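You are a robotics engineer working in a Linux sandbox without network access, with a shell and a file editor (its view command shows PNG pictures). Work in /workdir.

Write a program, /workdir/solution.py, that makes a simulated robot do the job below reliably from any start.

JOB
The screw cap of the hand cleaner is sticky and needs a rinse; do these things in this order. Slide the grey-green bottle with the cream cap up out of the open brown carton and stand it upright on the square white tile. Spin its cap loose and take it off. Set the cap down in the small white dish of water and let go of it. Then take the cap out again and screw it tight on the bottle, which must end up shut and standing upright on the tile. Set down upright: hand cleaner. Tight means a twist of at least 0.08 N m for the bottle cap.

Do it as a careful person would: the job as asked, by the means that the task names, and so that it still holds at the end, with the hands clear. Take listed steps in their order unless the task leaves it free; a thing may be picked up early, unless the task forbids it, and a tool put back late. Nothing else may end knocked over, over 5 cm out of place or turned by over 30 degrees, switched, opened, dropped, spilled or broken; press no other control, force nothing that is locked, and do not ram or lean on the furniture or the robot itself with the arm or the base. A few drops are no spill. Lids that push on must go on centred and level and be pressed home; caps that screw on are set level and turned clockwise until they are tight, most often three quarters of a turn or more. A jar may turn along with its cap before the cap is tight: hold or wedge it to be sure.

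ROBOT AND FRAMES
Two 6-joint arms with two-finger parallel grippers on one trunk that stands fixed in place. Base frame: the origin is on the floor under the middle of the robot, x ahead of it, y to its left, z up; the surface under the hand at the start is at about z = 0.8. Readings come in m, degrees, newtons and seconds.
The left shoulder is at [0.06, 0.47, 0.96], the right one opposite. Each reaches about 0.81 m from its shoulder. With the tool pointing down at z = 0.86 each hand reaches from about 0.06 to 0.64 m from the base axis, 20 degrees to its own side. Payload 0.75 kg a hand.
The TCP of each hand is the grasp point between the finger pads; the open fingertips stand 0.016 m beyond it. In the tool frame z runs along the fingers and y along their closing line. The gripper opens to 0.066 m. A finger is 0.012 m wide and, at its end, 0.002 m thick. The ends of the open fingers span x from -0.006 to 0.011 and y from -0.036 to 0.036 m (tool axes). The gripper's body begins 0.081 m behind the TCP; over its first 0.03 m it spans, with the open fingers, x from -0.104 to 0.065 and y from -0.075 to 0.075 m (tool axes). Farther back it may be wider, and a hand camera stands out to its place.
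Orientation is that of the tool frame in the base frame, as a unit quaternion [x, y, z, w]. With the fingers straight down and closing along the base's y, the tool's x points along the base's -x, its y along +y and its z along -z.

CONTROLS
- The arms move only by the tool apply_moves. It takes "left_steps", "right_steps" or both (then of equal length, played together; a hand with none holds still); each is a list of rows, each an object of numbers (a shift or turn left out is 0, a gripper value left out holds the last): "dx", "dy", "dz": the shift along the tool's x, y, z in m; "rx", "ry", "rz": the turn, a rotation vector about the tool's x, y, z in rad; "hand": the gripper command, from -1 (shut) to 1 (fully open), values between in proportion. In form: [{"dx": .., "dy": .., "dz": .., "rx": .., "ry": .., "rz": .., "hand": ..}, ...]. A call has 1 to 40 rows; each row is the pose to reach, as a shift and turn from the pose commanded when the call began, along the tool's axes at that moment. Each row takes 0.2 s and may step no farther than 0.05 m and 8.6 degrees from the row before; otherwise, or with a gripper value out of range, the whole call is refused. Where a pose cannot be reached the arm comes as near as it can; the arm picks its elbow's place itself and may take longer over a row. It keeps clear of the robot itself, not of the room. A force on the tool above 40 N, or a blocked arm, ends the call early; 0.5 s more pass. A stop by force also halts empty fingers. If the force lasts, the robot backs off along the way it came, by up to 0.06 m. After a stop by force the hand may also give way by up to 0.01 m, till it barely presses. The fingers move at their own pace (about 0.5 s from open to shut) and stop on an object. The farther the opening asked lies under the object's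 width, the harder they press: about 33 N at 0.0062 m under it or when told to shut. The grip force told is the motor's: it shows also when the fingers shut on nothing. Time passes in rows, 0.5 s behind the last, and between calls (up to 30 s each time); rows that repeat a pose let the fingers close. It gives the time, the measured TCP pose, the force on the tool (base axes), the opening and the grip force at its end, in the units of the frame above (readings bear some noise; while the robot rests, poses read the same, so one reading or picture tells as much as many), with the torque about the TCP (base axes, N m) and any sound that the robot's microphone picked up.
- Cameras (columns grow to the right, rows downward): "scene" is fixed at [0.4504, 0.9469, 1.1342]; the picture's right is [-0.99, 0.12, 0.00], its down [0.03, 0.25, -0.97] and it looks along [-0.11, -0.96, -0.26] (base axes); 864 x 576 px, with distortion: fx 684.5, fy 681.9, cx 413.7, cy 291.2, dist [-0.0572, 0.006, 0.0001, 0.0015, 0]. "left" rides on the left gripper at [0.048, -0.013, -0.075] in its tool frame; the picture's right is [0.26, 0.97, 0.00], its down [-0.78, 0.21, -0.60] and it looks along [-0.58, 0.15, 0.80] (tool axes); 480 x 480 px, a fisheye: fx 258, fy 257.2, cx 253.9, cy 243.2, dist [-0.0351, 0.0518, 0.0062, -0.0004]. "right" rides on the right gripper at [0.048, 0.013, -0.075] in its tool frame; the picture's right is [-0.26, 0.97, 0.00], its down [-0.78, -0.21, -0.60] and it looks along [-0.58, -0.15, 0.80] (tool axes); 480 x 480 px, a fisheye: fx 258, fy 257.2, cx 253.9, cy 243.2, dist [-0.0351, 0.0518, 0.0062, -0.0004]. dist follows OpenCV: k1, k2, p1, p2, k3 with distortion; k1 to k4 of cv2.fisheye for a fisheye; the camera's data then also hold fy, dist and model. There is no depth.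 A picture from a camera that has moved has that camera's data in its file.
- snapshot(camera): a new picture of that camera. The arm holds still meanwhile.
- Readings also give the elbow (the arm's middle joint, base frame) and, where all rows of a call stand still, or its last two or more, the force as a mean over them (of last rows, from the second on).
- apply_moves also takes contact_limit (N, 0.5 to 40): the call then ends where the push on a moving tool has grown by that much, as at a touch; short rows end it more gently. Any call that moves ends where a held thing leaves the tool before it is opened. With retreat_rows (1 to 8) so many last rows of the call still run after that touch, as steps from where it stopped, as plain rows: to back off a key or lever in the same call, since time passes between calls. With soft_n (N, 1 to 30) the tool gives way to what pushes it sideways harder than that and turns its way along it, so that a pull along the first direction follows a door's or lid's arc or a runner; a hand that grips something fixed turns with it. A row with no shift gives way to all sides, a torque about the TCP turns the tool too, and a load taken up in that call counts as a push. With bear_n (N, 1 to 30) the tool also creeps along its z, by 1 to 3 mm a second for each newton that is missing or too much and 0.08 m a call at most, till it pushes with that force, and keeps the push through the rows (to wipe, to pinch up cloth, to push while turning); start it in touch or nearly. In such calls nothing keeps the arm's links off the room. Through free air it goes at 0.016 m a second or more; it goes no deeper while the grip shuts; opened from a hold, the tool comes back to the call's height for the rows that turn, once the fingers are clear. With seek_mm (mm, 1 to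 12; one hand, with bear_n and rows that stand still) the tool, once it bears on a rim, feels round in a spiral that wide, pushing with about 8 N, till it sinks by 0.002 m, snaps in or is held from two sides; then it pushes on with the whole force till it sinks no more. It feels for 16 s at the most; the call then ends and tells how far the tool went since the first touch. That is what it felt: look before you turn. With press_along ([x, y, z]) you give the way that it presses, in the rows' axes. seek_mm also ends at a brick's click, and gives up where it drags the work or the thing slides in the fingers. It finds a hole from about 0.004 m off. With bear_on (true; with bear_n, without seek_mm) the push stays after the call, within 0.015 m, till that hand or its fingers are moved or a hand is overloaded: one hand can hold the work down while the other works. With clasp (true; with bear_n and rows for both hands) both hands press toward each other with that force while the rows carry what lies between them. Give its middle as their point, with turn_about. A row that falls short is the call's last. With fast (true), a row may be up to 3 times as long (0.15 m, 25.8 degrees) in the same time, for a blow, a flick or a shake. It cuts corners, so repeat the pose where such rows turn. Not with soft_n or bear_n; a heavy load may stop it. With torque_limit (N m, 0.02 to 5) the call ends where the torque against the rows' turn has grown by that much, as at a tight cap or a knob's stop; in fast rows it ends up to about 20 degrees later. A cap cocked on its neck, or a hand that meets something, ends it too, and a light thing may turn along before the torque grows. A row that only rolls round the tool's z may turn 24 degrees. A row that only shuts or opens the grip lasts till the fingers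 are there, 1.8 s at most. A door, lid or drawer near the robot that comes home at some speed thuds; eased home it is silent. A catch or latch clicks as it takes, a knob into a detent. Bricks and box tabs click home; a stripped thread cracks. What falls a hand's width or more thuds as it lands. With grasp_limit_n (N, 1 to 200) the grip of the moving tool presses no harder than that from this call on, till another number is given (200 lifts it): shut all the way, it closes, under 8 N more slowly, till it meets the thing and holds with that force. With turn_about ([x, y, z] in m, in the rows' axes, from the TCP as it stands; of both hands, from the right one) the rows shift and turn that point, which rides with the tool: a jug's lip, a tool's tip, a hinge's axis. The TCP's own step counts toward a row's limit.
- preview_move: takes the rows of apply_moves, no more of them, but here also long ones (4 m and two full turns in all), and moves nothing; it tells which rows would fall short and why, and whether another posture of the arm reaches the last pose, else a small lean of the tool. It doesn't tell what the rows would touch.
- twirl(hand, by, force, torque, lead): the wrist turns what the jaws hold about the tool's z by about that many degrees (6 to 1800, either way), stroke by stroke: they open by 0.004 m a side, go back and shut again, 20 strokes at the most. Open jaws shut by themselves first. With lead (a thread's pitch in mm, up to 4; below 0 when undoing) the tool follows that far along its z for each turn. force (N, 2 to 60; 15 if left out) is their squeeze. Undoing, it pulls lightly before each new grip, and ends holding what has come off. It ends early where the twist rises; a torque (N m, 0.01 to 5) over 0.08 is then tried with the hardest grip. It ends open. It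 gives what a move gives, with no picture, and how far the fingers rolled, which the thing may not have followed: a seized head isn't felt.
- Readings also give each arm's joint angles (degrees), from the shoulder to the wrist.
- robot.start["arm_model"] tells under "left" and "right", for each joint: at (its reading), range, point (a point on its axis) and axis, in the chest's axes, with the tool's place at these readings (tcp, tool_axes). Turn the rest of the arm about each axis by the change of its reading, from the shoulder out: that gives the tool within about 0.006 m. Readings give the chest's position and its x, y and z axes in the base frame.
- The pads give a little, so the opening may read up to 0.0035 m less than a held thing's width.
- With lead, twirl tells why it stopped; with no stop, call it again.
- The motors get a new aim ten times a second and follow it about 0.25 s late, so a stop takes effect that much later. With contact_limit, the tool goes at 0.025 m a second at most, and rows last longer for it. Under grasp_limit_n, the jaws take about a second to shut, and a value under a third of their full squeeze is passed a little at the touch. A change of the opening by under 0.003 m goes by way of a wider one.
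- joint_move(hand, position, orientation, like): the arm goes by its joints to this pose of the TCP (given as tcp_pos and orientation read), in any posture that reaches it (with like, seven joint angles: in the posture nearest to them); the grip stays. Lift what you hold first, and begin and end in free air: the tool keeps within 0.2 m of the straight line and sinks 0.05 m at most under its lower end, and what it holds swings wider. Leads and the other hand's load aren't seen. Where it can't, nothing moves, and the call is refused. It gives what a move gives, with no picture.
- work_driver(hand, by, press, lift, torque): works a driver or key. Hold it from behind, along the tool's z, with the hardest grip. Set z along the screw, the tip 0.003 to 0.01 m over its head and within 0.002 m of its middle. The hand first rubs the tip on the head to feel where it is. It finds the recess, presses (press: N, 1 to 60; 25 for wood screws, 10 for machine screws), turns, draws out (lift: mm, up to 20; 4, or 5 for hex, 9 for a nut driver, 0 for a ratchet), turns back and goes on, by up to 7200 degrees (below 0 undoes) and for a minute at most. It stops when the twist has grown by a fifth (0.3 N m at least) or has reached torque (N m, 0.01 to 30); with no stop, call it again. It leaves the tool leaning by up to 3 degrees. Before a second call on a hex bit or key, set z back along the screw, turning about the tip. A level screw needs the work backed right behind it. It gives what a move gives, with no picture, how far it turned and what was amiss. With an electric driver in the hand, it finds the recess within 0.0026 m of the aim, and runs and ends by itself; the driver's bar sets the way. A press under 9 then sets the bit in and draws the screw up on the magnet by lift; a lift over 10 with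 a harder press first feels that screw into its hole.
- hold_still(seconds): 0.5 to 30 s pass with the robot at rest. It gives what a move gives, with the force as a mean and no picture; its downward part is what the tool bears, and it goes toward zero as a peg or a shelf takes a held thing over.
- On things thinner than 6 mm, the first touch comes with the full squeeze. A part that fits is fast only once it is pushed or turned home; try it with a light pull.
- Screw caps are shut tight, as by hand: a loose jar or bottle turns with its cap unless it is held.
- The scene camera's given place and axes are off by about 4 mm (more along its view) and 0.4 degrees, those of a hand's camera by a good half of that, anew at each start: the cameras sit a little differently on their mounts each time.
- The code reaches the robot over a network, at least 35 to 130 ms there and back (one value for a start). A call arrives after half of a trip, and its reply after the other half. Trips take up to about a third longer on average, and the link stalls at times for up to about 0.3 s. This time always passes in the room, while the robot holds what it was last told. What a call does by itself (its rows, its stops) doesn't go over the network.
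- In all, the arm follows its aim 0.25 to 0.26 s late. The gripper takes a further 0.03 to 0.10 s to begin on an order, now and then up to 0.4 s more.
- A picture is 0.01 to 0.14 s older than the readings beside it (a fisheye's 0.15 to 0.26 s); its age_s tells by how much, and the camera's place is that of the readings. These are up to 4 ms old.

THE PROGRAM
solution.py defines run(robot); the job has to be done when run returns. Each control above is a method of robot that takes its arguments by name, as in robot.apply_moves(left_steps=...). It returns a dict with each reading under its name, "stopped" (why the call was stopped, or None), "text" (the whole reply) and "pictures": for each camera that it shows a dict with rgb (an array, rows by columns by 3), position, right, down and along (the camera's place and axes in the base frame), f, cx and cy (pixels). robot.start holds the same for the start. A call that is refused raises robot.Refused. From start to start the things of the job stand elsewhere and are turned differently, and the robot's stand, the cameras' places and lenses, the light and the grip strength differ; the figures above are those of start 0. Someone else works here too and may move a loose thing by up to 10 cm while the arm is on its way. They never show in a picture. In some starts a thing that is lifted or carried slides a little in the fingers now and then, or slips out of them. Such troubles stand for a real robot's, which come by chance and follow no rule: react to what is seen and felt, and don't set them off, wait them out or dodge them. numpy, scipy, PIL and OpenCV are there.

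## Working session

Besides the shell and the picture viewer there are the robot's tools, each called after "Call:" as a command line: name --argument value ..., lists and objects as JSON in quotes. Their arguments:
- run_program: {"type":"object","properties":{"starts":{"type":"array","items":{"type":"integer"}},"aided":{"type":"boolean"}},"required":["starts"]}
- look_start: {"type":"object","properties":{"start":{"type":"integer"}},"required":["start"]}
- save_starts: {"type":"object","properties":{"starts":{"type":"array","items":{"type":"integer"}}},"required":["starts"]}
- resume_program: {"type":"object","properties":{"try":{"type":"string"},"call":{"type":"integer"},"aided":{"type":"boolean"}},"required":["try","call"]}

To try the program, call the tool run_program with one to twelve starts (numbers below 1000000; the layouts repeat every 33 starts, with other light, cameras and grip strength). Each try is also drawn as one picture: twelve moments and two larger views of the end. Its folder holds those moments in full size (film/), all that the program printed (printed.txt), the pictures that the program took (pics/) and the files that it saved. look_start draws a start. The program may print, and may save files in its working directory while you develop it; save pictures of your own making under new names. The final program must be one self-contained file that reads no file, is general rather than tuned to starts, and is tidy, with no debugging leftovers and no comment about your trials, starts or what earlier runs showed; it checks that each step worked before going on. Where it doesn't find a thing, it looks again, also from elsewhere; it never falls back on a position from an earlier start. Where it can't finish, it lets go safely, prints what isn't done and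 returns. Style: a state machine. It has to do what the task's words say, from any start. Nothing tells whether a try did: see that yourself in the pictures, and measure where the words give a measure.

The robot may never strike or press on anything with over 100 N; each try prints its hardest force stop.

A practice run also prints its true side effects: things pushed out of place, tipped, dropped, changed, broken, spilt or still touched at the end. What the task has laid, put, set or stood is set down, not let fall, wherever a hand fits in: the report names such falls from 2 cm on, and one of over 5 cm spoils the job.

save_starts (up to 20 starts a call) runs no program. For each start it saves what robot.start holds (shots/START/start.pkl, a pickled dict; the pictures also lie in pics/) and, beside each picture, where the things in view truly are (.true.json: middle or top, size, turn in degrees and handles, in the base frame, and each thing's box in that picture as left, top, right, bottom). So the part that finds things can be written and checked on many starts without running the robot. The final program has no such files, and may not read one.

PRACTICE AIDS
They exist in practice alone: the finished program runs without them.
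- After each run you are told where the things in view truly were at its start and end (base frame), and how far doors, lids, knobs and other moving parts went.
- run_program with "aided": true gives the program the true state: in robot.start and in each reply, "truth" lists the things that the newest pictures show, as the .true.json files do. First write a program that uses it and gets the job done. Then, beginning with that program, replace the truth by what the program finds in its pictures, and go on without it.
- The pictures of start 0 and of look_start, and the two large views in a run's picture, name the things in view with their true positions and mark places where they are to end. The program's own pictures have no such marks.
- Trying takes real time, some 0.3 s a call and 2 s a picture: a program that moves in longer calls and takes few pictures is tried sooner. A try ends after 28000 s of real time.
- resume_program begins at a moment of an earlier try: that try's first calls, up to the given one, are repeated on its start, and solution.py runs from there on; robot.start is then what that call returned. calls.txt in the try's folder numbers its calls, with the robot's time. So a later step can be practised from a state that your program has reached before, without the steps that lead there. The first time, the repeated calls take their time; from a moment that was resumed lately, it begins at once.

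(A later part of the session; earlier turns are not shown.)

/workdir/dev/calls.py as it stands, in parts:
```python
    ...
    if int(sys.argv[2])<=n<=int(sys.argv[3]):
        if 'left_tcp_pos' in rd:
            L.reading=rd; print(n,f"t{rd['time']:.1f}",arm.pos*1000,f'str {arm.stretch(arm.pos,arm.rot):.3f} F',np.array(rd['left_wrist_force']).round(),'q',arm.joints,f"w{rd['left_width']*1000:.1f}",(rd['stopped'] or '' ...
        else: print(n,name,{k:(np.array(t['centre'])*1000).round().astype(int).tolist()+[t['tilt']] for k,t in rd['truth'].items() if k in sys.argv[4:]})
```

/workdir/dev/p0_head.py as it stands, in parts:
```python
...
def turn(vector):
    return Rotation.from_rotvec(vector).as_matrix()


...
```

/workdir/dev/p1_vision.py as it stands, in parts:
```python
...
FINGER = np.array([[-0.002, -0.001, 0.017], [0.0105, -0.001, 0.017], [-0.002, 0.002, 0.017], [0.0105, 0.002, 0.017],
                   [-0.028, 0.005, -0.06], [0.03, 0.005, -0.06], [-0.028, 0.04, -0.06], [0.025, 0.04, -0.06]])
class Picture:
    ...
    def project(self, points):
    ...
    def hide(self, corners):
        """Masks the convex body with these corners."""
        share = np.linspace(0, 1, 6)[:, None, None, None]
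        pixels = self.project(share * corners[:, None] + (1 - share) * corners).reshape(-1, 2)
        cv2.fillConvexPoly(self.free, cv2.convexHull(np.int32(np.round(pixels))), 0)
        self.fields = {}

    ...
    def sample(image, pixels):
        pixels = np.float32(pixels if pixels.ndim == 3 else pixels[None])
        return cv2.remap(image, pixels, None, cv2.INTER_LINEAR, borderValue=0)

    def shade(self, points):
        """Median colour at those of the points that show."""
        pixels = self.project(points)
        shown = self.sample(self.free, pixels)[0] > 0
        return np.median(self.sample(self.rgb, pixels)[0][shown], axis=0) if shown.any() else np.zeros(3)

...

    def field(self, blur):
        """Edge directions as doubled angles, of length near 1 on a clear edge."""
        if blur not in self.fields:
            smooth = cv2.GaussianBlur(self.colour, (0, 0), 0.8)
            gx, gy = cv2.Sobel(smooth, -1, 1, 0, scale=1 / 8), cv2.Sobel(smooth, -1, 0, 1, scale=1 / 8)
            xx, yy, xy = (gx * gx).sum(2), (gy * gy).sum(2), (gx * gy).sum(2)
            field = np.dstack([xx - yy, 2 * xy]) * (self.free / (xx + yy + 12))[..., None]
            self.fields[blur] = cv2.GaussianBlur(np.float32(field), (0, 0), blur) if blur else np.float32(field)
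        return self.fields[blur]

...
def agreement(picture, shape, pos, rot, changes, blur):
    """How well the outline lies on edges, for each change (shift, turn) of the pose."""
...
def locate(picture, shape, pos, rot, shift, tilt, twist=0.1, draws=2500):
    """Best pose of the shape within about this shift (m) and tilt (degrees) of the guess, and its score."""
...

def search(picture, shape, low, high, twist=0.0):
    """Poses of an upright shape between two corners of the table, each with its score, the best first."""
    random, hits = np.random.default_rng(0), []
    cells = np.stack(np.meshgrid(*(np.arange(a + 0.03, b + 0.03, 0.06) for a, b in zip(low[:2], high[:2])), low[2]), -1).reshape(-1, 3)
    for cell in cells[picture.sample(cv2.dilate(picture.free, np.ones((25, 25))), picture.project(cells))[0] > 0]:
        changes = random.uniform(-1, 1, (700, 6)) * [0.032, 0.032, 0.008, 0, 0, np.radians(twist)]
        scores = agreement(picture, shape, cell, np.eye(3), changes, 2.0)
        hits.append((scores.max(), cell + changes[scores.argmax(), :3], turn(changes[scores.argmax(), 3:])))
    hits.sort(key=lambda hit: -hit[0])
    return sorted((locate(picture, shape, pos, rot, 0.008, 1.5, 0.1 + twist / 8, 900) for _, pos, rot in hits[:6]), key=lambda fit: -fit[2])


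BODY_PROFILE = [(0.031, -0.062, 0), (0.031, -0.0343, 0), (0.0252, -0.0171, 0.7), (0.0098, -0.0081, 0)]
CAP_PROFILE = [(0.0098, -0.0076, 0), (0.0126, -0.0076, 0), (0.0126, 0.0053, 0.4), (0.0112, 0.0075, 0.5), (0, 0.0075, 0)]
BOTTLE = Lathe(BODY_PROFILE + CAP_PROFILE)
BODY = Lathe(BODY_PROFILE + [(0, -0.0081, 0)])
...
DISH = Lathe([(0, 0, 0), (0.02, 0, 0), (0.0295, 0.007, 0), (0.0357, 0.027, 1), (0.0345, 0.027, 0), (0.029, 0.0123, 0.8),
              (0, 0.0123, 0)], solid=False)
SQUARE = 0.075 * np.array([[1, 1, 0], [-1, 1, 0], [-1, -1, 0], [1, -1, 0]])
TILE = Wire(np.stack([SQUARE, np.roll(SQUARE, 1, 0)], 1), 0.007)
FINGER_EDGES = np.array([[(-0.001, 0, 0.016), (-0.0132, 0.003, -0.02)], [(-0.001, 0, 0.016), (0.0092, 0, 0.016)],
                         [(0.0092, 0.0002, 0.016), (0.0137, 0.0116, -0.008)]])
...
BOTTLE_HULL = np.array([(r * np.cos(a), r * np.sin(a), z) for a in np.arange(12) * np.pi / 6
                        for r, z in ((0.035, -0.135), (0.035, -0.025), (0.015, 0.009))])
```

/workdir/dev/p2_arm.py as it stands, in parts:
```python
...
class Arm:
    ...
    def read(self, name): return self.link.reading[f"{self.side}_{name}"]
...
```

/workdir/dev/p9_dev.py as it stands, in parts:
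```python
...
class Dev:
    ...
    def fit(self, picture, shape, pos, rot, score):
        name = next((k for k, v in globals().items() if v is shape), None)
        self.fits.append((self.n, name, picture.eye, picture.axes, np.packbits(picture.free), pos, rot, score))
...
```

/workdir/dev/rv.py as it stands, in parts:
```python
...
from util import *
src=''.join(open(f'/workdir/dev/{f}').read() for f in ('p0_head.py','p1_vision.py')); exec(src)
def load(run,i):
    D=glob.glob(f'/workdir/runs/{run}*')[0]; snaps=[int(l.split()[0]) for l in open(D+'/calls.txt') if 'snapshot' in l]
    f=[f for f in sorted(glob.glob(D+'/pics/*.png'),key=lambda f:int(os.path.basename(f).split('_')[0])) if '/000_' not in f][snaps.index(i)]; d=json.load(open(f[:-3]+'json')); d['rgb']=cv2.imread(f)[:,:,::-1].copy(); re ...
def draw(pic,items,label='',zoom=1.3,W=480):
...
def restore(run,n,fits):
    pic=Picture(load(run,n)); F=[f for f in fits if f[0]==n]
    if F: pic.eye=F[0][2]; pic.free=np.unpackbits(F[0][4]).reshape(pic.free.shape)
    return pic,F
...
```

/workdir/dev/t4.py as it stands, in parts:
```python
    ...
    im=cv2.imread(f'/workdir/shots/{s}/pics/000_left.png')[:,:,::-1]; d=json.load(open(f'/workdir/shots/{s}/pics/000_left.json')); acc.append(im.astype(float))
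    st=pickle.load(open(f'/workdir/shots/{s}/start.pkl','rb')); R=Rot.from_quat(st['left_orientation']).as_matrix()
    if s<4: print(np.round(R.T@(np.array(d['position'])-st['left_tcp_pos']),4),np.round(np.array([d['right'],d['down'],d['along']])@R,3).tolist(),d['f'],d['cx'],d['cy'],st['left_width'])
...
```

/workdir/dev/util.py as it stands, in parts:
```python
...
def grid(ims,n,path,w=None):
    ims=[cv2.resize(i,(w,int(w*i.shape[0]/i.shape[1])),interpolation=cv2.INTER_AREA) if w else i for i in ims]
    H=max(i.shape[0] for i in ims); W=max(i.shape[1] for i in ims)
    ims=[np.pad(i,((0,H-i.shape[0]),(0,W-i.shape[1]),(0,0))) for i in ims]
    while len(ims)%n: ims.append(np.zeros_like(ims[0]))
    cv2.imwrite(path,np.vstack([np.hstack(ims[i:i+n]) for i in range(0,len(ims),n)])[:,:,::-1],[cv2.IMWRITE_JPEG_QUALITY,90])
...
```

View /workdir/v/a.jpg

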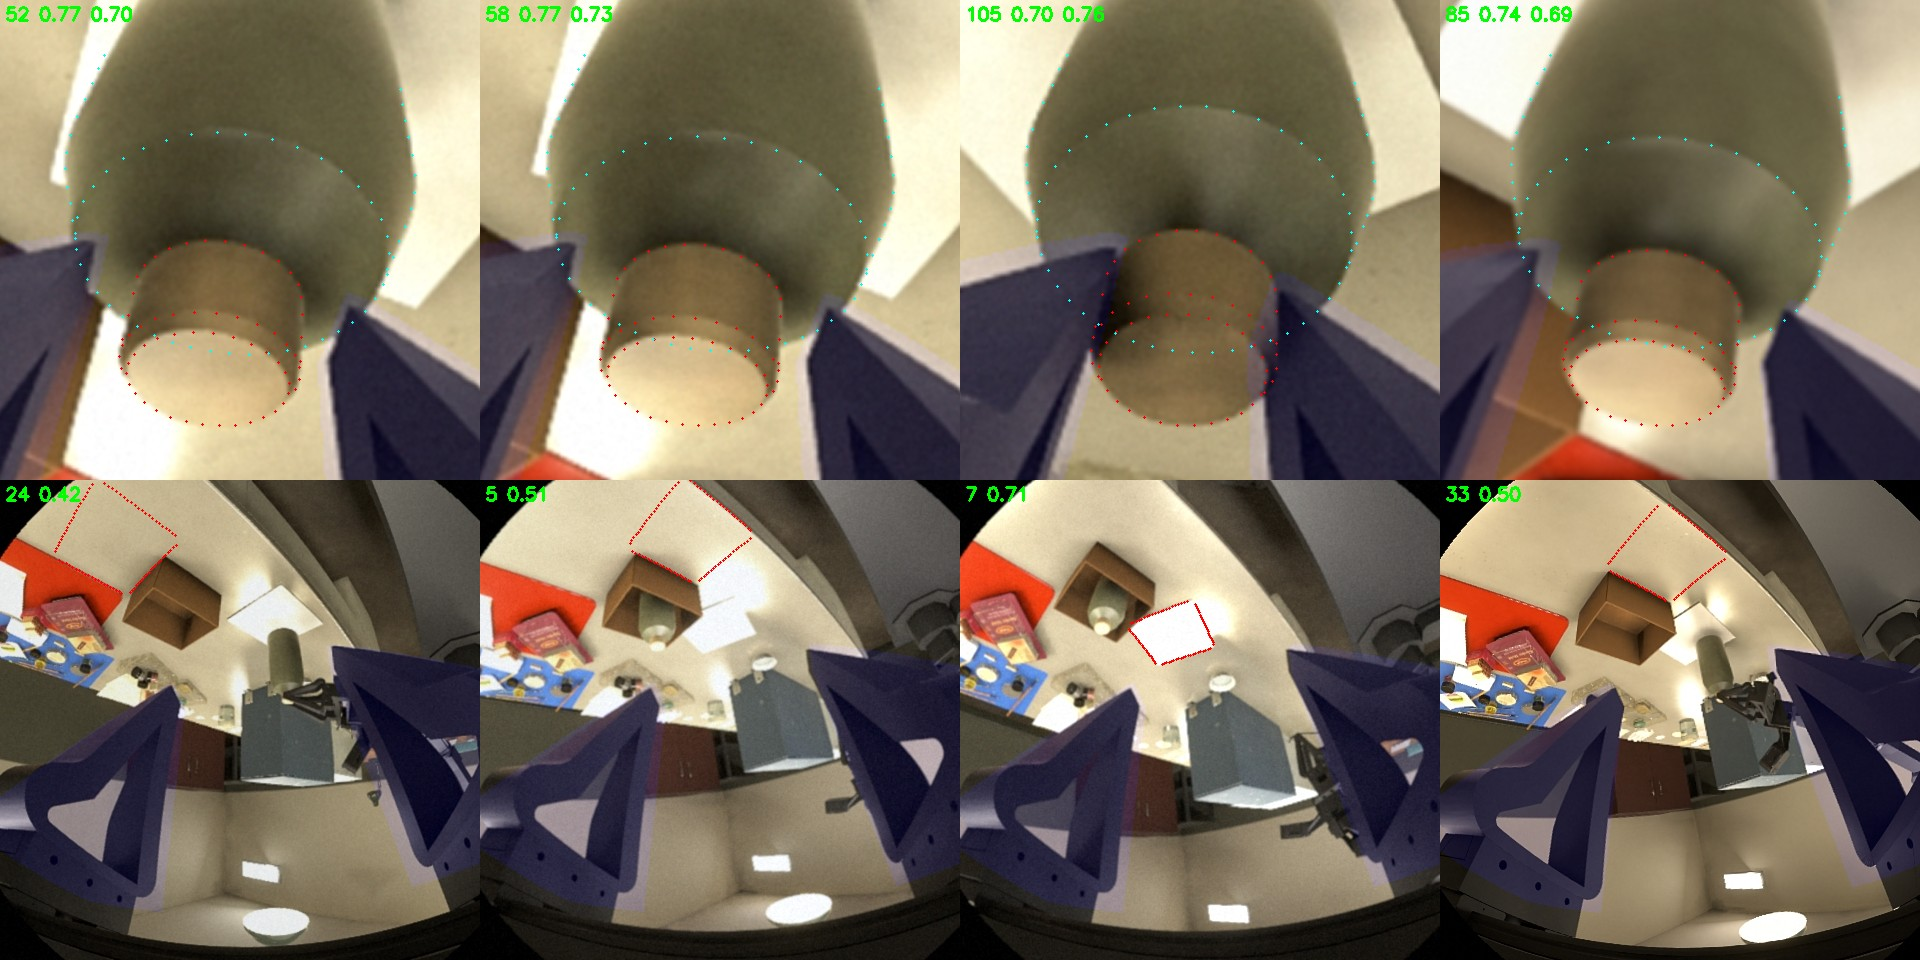

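```bash
cd /workdir/dev && python - <<'EOF'
s=open('p1_vision.py').read()
old=s[s.index("    def shade(self"):s.index("    def field(self")]
new='''    def tones(self):
        """Blueness and brightness of each pixel, relative to the table's."""
        red, green, blue = np.moveaxis(self.rgb + 10, -1, 0)
        blueness = np.log(blue / red)
        table = (green > np.percentile(green, 60)) & (blueness < np.percentile(blueness[green > np.percentile(green, 60)], 70))
        return blueness - np.median(blueness[table]), green / np.median(green[table])

    def whites(self):
        blueness, brightness = self.tones()
        return np.uint8((blueness > 0.08) & (brightness > 0.75))

    def cabinet(self):
        """Pixels of the blue cabinet, with its worn grey edges."""
        blueness, brightness = self.tones()
        dark = (brightness < 0.7) & (self.free > 0)
        core = cv2.morphologyEx(np.uint8(dark & (blueness > 0.3)), cv2.MORPH_OPEN, np.ones((5, 5)))
        whole = (cv2.dilate(core, np.ones((25, 25))) > 0) & dark & (blueness > 0.08)
        return np.argwhere(cv2.dilate(np.uint8(whole), np.ones((3, 3)))[::3, ::3])[:, ::-1] * 3.0

'''
s=s.replace(old,new)
old=s[s.index("def search("):s.index("BODY_PROFILE =")]
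new='''def search(picture, shape, low, high):
    """The best upright pose of the shape between two corners above the table, and its score."""
    random, hits, twist = np.random.default_rng(0), [], 45.0 * (shape is TILE)
    white = {TILE: 0.6 * SQUARE, DISH: np.array([[0, 0, 0.015]])}.get(shape)
    allowed = cv2.dilate(picture.free, np.ones((15, 15))) if white is None else cv2.dilate(picture.whites() | 1 - picture.free, np.ones((3, 3)))
    probes = np.zeros((1, 3)) if white is None else white
    for cell in np.stack(np.meshgrid(*(np.arange(a + 0.03, b + 0.03, 0.06) for a, b in zip(low[:2], high[:2])), low[2]), -1).reshape(-1, 3):
        changes = random.uniform(-1, 1, (4000 if twist else 1000, 6)) * [0.032, 0.032, 0.015, 0, 0, np.radians(twist)]
        pixels = picture.project(probes @ turn(changes[:, 3:]).transpose(0, 2, 1) + (cell + changes[:, :3])[:, None])
        changes = changes[picture.sample(allowed, pixels).mean(1) > 0.7]
        if len(changes):
            scores = agreement(picture, shape, cell, np.eye(3), changes, 2.0)
            hits.append((scores.max(), cell + changes[scores.argmax(), :3], turn(changes[scores.argmax(), 3:])))
    hits.sort(key=lambda hit: -hit[0])
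    fits = [locate(picture, shape, pos, rot, 0.008, 2, 0.1 + twist / 8, 900) for _, pos, rot in hits[:6]]
    return max(fits, key=lambda fit: fit[2], default=(None, None, 0))


'''
s=s.replace(old,new)
open('p1_vision.py','w').write(s)
EOF
cat > t15.py <<'EOF'
from rv import *
import time
np.set_printoptions(suppress=True,precision=0,linewidth=200)
ims=[]
for run in sorted(glob.glob('/workdir/runs/01[456]*')):
    run=os.path.basename(run); log,fits=pickle.load(open(f'/workdir/runs/{run}/log.pkl','rb')); T={n:r['truth'] for n,name,r in log if 'truth' in r}
    names={n:name for n,name,r in log}
    for n in sorted({f[0] for f in fits if f[1]=='TILE'}):
        pic,F=restore(run,n,fits); t0=time.time()
        if T[n]['bottle']['centre'][2]>0.88 and 0: continue
        pos,rot,sc=search(pic,TILE,(0.28,-0.28,0.806),(0.7,0.56))
        print(run,n,names[n][5:],f'old {F[0][7]:.2f} new {sc:.2f}',(pos-T[n]['tile']['centre'])*1000 if sc else '',f'{time.time()-t0:.1f}s')
        if sc<0.6 or np.linalg.norm(pos-T[n]['tile']['centre'])>0.05:
            im=draw(pic,[(TILE,pos,rot)] if sc else [],f'{run} {n} {sc:.2f}',0); 
            w=cv2.resize(pic.whites(),(480,480)) if pic.free.shape[0]==480 else np.zeros((480,480)); im[...,0]=np.where(w>0,120,im[...,0]); ims.append(im)
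grid(ims[:12],4,'/workdir/v/a.jpg')
EOF
python t15.py
```

```text
014_start10 4 left old 0.97 new 0.97 [-35. -41.  -3.] 1.0s
014_start10 5 right old 0.90 new 0.88 [-24.   3.  13.] 1.3s
014_start10 31 right old 0.58 new 0.43 [-213.  -67.  -16.] 1.0s
014_start30 4 left old 0.98 new 0.98 [-11. -13.   3.] 1.1s
014_start30 5 right old 0.84 new 0.89 [-13.   4. -11.] 1.5s
014_start30 27 right old 0.70 new 0.68 [-15.   1.  -9.] 1.4s
014_start30 39 left old 0.88 new 0.63 [-6. -9.  2.] 1.2s
015_start0 5 right old 0.96 new 0.95 [-12.  11.   8.] 2.0s
015_start0 25 right old 0.54 new 0.41 [-15.  -2.  14.] 1.2s
015_start0 27 right old 0.50 new 0.51 [-25.  67.   7.] 1.1s
015_start0 28 scene old 0.94 new 0.96 [2. 7. 7.] 0.6s
015_start0 34 scene old 0.83 new 0.83 [ 2. -3.  3.] 0.6s
015_start0 45 left old 0.86 new 0.66 [  62. -141.  -11.] 2.2s
015_start10 5 right old 0.90 new 0.89 [-22.   6.  10.] 1.8s
015_start10 28 right old 0.80 new 0.81 [ -3.  35. -13.] 1.5s
015_start10 30 right old 0.50 new 0.52 [-159.  -45.  -18.] 1.5s
015_start10 32 right old 0.41 new 0.51 [-22.  21.  -4.] 2.1s
015_start10 33 scene old 0.56 new 0.59 [-6.  5.  4.] 0.7s
015_start13 5 right old 0.59 new 0.60 [ 6. -1. -6.] 1.4s
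015_start13 7 right old 0.77 new 0.78 [-10. -13.  18.] 1.2s
015_start30 5 right old 0.81 new 0.88 [-12.   4. -12.] 1.7s
015_start30 25 right old 0.88 new 0.93 [-12.   4. -12.] 1.6s
016_start0 5 right old 0.95 new 0.95 [-13.  12.   7.] 2.5s
016_start0 24 right old 0.94 new 0.94 [-13.   9.  10.] 2.0s
016_start0 26 right old 0.65 new 0.66 [-14.   5.  13.] 1.8s
016_start0 28 right old 0.79 new 0.80 [-14.   6.  12.] 1.7s
016_start0 39 left old 0.88 new 0.65 [1. 6. 2.] 1.9s
016_start10 5 right old 0.90 new 0.88 [-21.   6.  10.] 1.5s
016_start10 26 right old 0.80 new 0.80 [-24.   4.  13.] 1.1s
016_start10 28 right old 0.66 new 0.66 [-21.   6.  10.] 1.0s
016_start10 39 left old 0.84 new 0.94 [-12. -14.   7.] 0.7s
016_start13 5 right old 0.71 new 0.71 [  9.   2. -11.] 1.3s
016_start14 5 right old 0.51 new 0.55 [ 16. -23.  -9.] 1.3s
016_start14 7 right old 0.71 new 0.72 [ 19. -28.  -3.] 1.0s
016_start19 5 right old 0.56 new 0.57 [ 67. 440. -11.] 1.4s
016_start19 7 right old 0.82 new 0.80 [27. 35. 17.] 1.3s
016_start19 27 right old 0.49 new 0.59 [29. 27. 19.] 1.5s
016_start19 30 scene old 0.87 new 0.87 [9. 2. 5.] 0.9s
016_start19 33 right old 0.50 new 0.40 [ 40. 331.   5.] 1.5s
016_start19 35 right old 0.48 new 0.56 [23. 27. 20.] 1.1s
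016_start21 5 right old 0.58 new 0.62 [ 21.  39. -10.] 1.8s
016_start21 7 right old 0.85 new 0.88 [11. 20. -7.] 1.6s
016_start21 26 right old 0.66 new 0.66 [ 9. 19.  2.] 1.4s
016_start21 28 right old 0.50 new 0.45 [ 5. 42. 10.] 1.2s
016_start21 30 right old 0.67 new 0.67 [-2. 12.  8.] 1.4s
016_start22 5 right old 0.69 new 0.70 [ 8.  0. -5.] 1.6s
016_start30 5 right old 0.83 new 0.88 [-12.   4. -11.] 1.8s
016_start30 24 right old 0.42 new 0.72 [-14.   2. -10.] 1.4s
016_start30 26 right old 0.51 new 0.52 [-23.  -3. -13.] 1.2s
```

View /workdir/v/a.jpg

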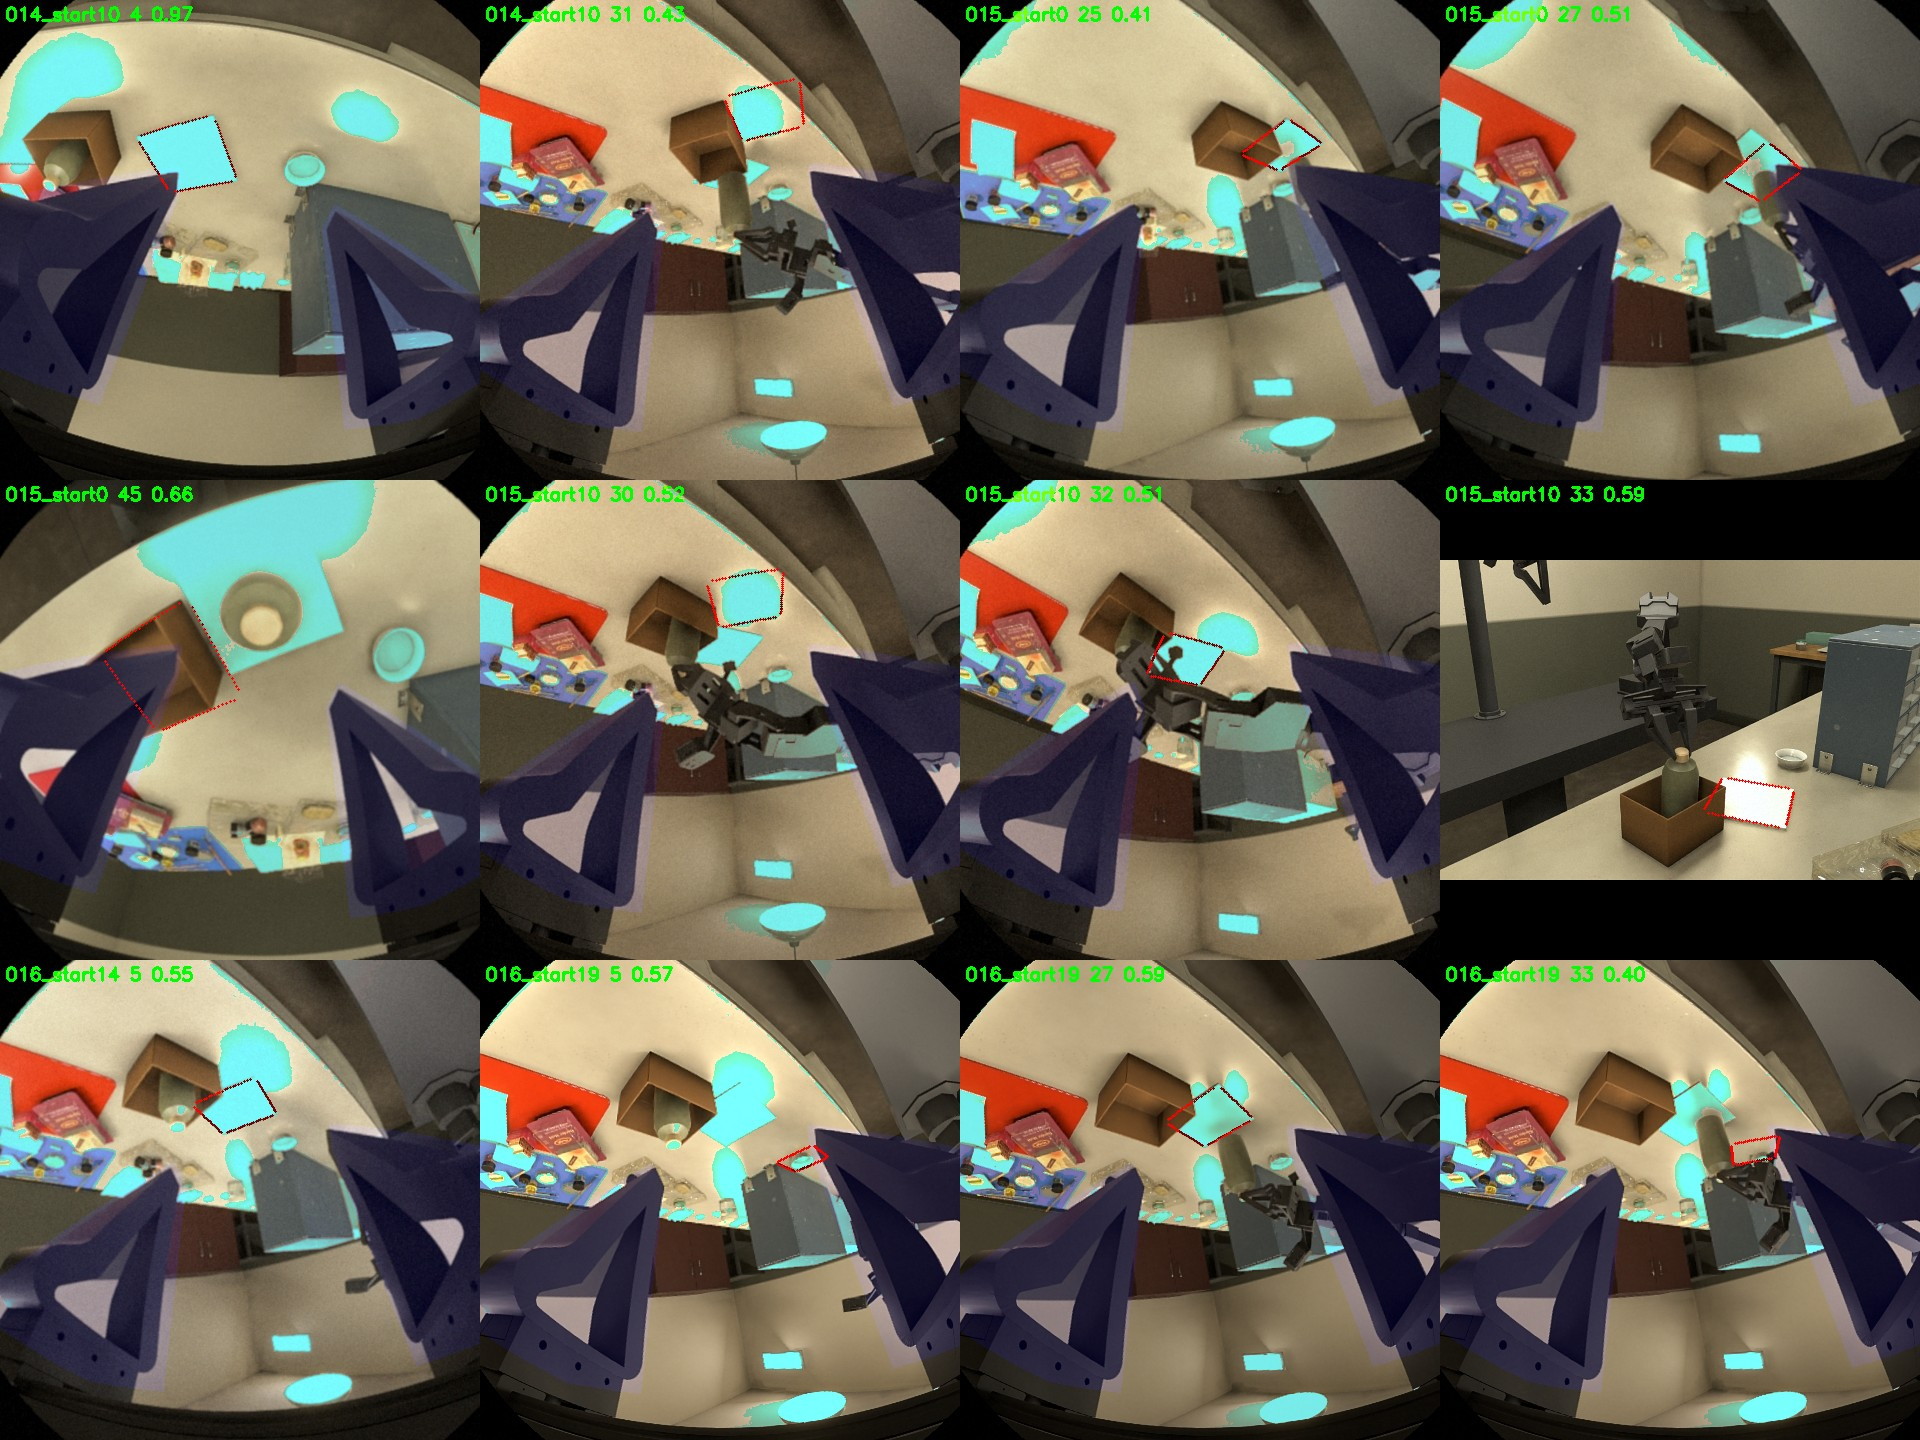

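```bash
cd /workdir/dev && python - <<'EOF'
s=open('p1_vision.py').read()
s=s.replace('''    def whites(self):
        blueness, brightness = self.tones()
        return np.uint8((blueness > 0.08) & (brightness > 0.75))

''','')
old=s[s.index("def search("):s.index("BODY_PROFILE =")]
new='''def search(picture, shape, low, high):
    """The best upright pose of the shape between two corners above the table, and its score."""
    random, hits, twist = np.random.default_rng(0), [], 45.0 * (shape is TILE)
    blueness, brightness = picture.tones()
    fitting = np.uint8((blueness > 0.06) & (brightness > 0.7) if shape in (TILE, DISH) else brightness < 0.85) * picture.free
    probes = INSIDES.get(shape, INSIDES[BOTTLE])

    def likeness(places, turns):
        pixels = picture.project(probes @ turns.transpose(0, 2, 1) + places[:, None])
        return picture.sample(fitting, pixels).mean(1) / np.maximum(picture.sample(picture.free, pixels).mean(1), 0.5)

    for cell in np.stack(np.meshgrid(*(np.arange(a + 0.03, b + 0.03, 0.06) for a, b in zip(low[:2], high[:2])), low[2]), -1).reshape(-1, 3):
        changes = random.uniform(-1, 1, (3000 if twist else 1000, 6)) * [0.032, 0.032, 0.015, 0, 0, np.radians(twist)]
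        changes = changes[likeness(cell + changes[:, :3], turn(changes[:, 3:])) > 0.65]
        if len(changes):
            scores = agreement(picture, shape, cell, np.eye(3), changes, 2.0)
            hits.append((scores.max(), cell + changes[scores.argmax(), :3], turn(changes[scores.argmax(), 3:])))
    hits.sort(key=lambda hit: -hit[0])
    fits = [locate(picture, shape, pos, rot, 0.008, 2, 0.1 + twist / 8, 900) for _, pos, rot in hits[:6]]
    return max((fit for fit in fits if likeness(fit[0][None], fit[1][None]) > 0.7), key=lambda fit: fit[2], default=(None, None, 0))


'''
s=s.replace(old,new)
s=s.replace('''FINGER_EDGES =''','''INSIDES = {TILE: np.vstack([0.8 * SQUARE, 0.4 * (SQUARE + np.roll(SQUARE, 1, 0)), 0.4 * SQUARE]),
           DISH: 0.16 * SQUARE + [0, 0, 0.018],
           BOTTLE: np.vstack([0.22 * SQUARE - [0, 0, 0.025], 0.25 * SQUARE - [0, 0, 0.045]])}
FINGER_EDGES =''')
open('p1_vision.py','w').write(s)
EOF
cat > t15.py <<'EOF'
from rv import *
import time
np.set_printoptions(suppress=True,precision=0,linewidth=200)
ims=[]
for run in sorted(glob.glob('/workdir/runs/01[456]*')):
    run=os.path.basename(run); log,fits=pickle.load(open(f'/workdir/runs/{run}/log.pkl','rb')); T={n:r['truth'] for n,name,r in log if 'truth' in r}
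    names={n:name for n,name,r in log}; R={n:r for n,name,r in log}
    first=min(n for n in names if names[n]=='snap left')
    for n in sorted({f[0] for f in fits if f[1]=='TILE' and (names[f[0]]!='snap right' or f[0]<9)}|{first}|set(sorted({f[0] for f in fits if f[1]=='DISH'})[:2])):
        pic,F=restore(run,n,fits); out=[]; items=[]; bad=False
        if not F:
            r=R[n-1]; M=Rot.from_quat(r['left_orientation']).as_matrix()
            for side in (1,-1): pic.hide((FINGER+[0,r['left_width']/2,0])*[1,side,1]@M.T+r['left_tcp_pos'])
        t=T[n]; opened=np.linalg.norm(np.subtract(t['cap']['centre'],t['bottle']['centre']))>0.08
        for name,sh,z in (('bottle',BODY if opened else BOTTLE,0.936),('tile',TILE,0.806),('dish',DISH,0.8)):
            pos,rot,sc=search(pic,sh,(0.28,-0.28,z),(0.7,0.56)); true=np.array(t[name]['centre'] if name in t else [0,0,0])+[0,0,{'bottle':0.067,'tile':0,'dish':-0.013}[name]]
            ok=sc and np.linalg.norm(pos-true)<0.065
            out.append(f'{name} {sc:.2f}'+('  ' if ok else ' X'))
            if sc: items.append((sh,pos,rot))
            if name=='bottle' and sc>0.5: pic.hide(BOTTLE_HULL@rot.T+pos)
        print(run,n,names[n][5:],*out,flush=True)
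EOF
python t15.py
```

```text
014_start10 3 left bottle 0.30 X tile 0.94   dish 0.83  
014_start10 4 left bottle 0.31 X tile 0.97   dish 0.83  
014_start10 5 right bottle 0.28 X tile 0.90   dish 0.58  
014_start30 3 left bottle 0.27   tile 0.97   dish 0.82  
014_start30 4 left bottle 0.26 X tile 0.98   dish 0.82  
014_start30 5 right bottle 0.39 X tile 0.88   dish 0.57  
014_start30 39 left bottle 0.88   tile 0.69   dish 0.75  
014_start30 96 left bottle 0.32 X tile 0.50   dish 0.90  
015_start0 2 left bottle 0.78   tile 0.96   dish 0.86  
015_start0 5 right bottle 0.70   tile 0.95   dish 0.67  
015_start0 28 scene bottle 0.31 X tile 0.94   dish 0.71  
015_start0 34 scene bottle 0.33   tile 0.83   dish 0.71  
015_start0 45 left bottle 0.86   tile 0.62   dish 0.91  
015_start0 102 left bottle 0.80   tile 0.97   dish 0.86  
015_start0 104 left bottle 0.56   tile 0.00 X dish 0.91  
015_start10 2 left bottle 0.76   tile 0.90   dish 0.82  
015_start10 5 right bottle 0.30 X tile 0.91   dish 0.51  
015_start10 33 scene bottle 0.72   tile 0.59   dish 0.58  
015_start13 2 left bottle 0.30 X tile 0.84   dish 0.94  
015_start13 5 right bottle 0.26 X tile 0.61   dish 0.68  
015_start13 7 right bottle 0.29 X tile 0.77   dish 0.76  
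015_start30 2 left bottle 0.42   tile 0.88   dish 0.80  
015_start30 5 right bottle 0.37 X tile 0.87   dish 0.57  
016_start0 2 left bottle 0.79   tile 0.96   dish 0.86  
016_start0 5 right bottle 0.70   tile 0.96   dish 0.70  
016_start0 39 left bottle 0.88   tile 0.64   dish 0.91  
016_start0 96 left bottle 0.79   tile 0.97   dish 0.86  
016_start0 98 left bottle 0.62   tile 0.00 X dish 0.90  
016_start10 2 left bottle 0.32 X tile 0.92   dish 0.81  
016_start10 5 right bottle 0.29 X tile 0.90   dish 0.58  
016_start10 39 left bottle 0.84   tile 0.98   dish 0.94  
016_start13 2 left bottle 0.32   tile 0.83   dish 0.94  
016_start13 5 right bottle 0.27 X tile 0.72   dish 0.68  
016_start14 2 left bottle 0.77   tile 0.97   dish 0.89  
016_start14 5 right bottle 0.25 X tile 0.55   dish 0.67 X
016_start14 7 right bottle 0.26 X tile 0.72   dish 0.71  
016_start19 2 left bottle 0.73   tile 0.98   dish 0.90  
016_start19 5 right bottle 0.36 X tile 0.52   dish 0.54  
016_start19 7 right bottle 0.87   tile 0.80   dish 0.66  
016_start19 30 scene bottle 0.23 X tile 0.87   dish 0.59  
016_start21 2 left bottle 0.45   tile 0.94   dish 0.91  
016_start21 5 right bottle 0.33 X tile 0.61   dish 0.37 X
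016_start21 7 right bottle 0.81   tile 0.88   dish 0.66  
016_start22 2 left bottle 0.61   tile 0.83   dish 0.81  
016_start22 5 right bottle 0.26 X tile 0.70   dish 0.71  
016_start30 2 left bottle 0.32 X tile 0.88   dish 0.82  
016_start30 5 right bottle 0.39 X tile 0.87   dish 0.58  
```

```bash
cd /workdir/dev && python - <<'EOF'
s=open('p1_vision.py').read()
old=s[s.index("    for cell in np.stack("):s.index("    return max((fit for fit in fits")]
new='''    def best(pos, rot, changes, blur, count):
        changes = changes[likeness(pos + changes[:, :3], turn(changes[:, 3:]) @ rot) > 0.65]
        scores = agreement(picture, shape, pos, rot, changes, blur) if len(changes) else []
        return [(scores[k], pos + changes[k, :3], turn(changes[k, 3:]) @ rot) for k in np.argsort(scores)[-count:]]

    for cell in np.stack(np.meshgrid(*(np.arange(a + 0.03, b + 0.03, 0.06) for a, b in zip(low[:2], high[:2])), low[2]), -1).reshape(-1, 3):
        hits += best(cell, np.eye(3), random.uniform(-1, 1, (2500, 6)) * [0.032, 0.032, 0.02, 0.04, 0.04, np.radians(twist)], 1.5, 6)
    for count, size, blur in ((40, 0.004, 1.0), (12, 0.002, 0.6)):
        hits = [hit for _, pos, rot in sorted(hits, key=lambda hit: -hit[0])[:count]
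                for hit in best(pos, rot, random.normal(size=(250, 6)) * size * np.array([1, 1, 1, 6, 6, twist / 3]), blur, 1)]
    fits = [locate(picture, shape, pos, rot, 0.006, 2, 0.1 + twist / 15, 600) for _, pos, rot in sorted(hits, key=lambda hit: -hit[0])[:4]]
'''
s=s.replace(old,new)
open('p1_vision.py','w').write(s)
EOF
sed -i "s/for name,sh,z in (('bottle',BODY if opened else BOTTLE,0.936),('tile',TILE,0.806),('dish',DISH,0.8)):/t0=time.time()\n        for name,sh,z in (('bottle',BODY if opened else BOTTLE,0.936),('tile',TILE,0.806),('dish',DISH,0.8)):/; s/\*out,flush=True/*out,f'{time.time()-t0:.0f}s',flush=True/" t15.py; timeout 560 python t15.py
```

```text
014_start10 3 left bottle 0.00 X tile 0.94   dish 0.84   4s
014_start10 4 left bottle 0.00 X tile 0.98   dish 0.83   4s
014_start10 5 right bottle 0.00 X tile 0.90   dish 0.61   4s
014_start30 3 left bottle 0.34 X tile 0.97   dish 0.82   4s
014_start30 4 left bottle 0.00 X tile 0.98   dish 0.82   4s
014_start30 5 right bottle 0.00 X tile 0.89   dish 0.60   4s
014_start30 39 left bottle 0.88   tile 0.70   dish 0.77   3s
014_start30 96 left bottle 0.00 X tile 0.50   dish 0.90   3s
015_start0 2 left bottle 0.81   tile 0.96   dish 0.86   4s
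015_start0 5 right bottle 0.71   tile 0.96   dish 0.69   6s
015_start0 28 scene bottle 0.39 X tile 0.95   dish 0.71   7s
015_start0 34 scene bottle 0.35 X tile 0.83   dish 0.71   7s
015_start0 45 left bottle 0.86   tile 0.62   dish 0.91   3s
015_start0 102 left bottle 0.81   tile 0.97   dish 0.86   4s
015_start0 104 left bottle 0.69   tile 0.00 X dish 0.91   2s
015_start10 2 left bottle 0.77   tile 0.91   dish 0.82   5s
015_start10 5 right bottle 0.00 X tile 0.91   dish 0.52   6s
015_start10 33 scene bottle 0.73   tile 0.59   dish 0.59   8s
015_start13 2 left bottle 0.34 X tile 0.84   dish 0.94   5s
015_start13 5 right bottle 0.00 X tile 0.61   dish 0.68   5s
015_start13 7 right bottle 0.31   tile 0.79   dish 0.74   4s
015_start30 2 left bottle 0.45   tile 0.87   dish 0.80   5s
015_start30 5 right bottle 0.00 X tile 0.89   dish 0.59   5s
016_start0 2 left bottle 0.79   tile 0.96   dish 0.86   4s
016_start0 5 right bottle 0.70   tile 0.95   dish 0.71   7s
016_start0 39 left bottle 0.88   tile 0.64   dish 0.91   4s
016_start0 96 left bottle 0.80   tile 0.98   dish 0.86   4s
016_start0 98 left bottle 0.00 X tile 0.43   dish 0.90   3s
016_start10 2 left bottle 0.00 X tile 0.92   dish 0.82   6s
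016_start10 5 right bottle 0.00 X tile 0.90   dish 0.60   6s
016_start10 39 left bottle 0.84   tile 0.98   dish 0.94   3s
016_start13 2 left bottle 0.33 X tile 0.82   dish 0.94   5s
016_start13 5 right bottle 0.00 X tile 0.72   dish 0.68   5s
016_start14 2 left bottle 0.77   tile 0.97   dish 0.89   5s
016_start14 5 right bottle 0.00 X tile 0.59   dish 0.67   7s
016_start14 7 right bottle 0.35 X tile 0.73   dish 0.71 X 5s
016_start19 2 left bottle 0.74   tile 0.98   dish 0.90   4s
016_start19 5 right bottle 0.80   tile 0.59   dish 0.57   6s
016_start19 7 right bottle 0.88   tile 0.82   dish 0.67   5s
016_start19 30 scene bottle 0.37 X tile 0.87   dish 0.60   7s
016_start21 2 left bottle 0.51   tile 0.94   dish 0.91   5s
016_start21 5 right bottle 0.00 X tile 0.78   dish 0.00 X 6s
016_start21 7 right bottle 0.81   tile 0.89   dish 0.66   5s
016_start22 2 left bottle 0.65   tile 0.84   dish 0.81   6s
016_start22 5 right bottle 0.00 X tile 0.70   dish 0.72   6s
016_start30 2 left bottle 0.40   tile 0.88   dish 0.82   5s
016_start30 5 right bottle 0.32 X tile 0.88   dish 0.60   6s
```

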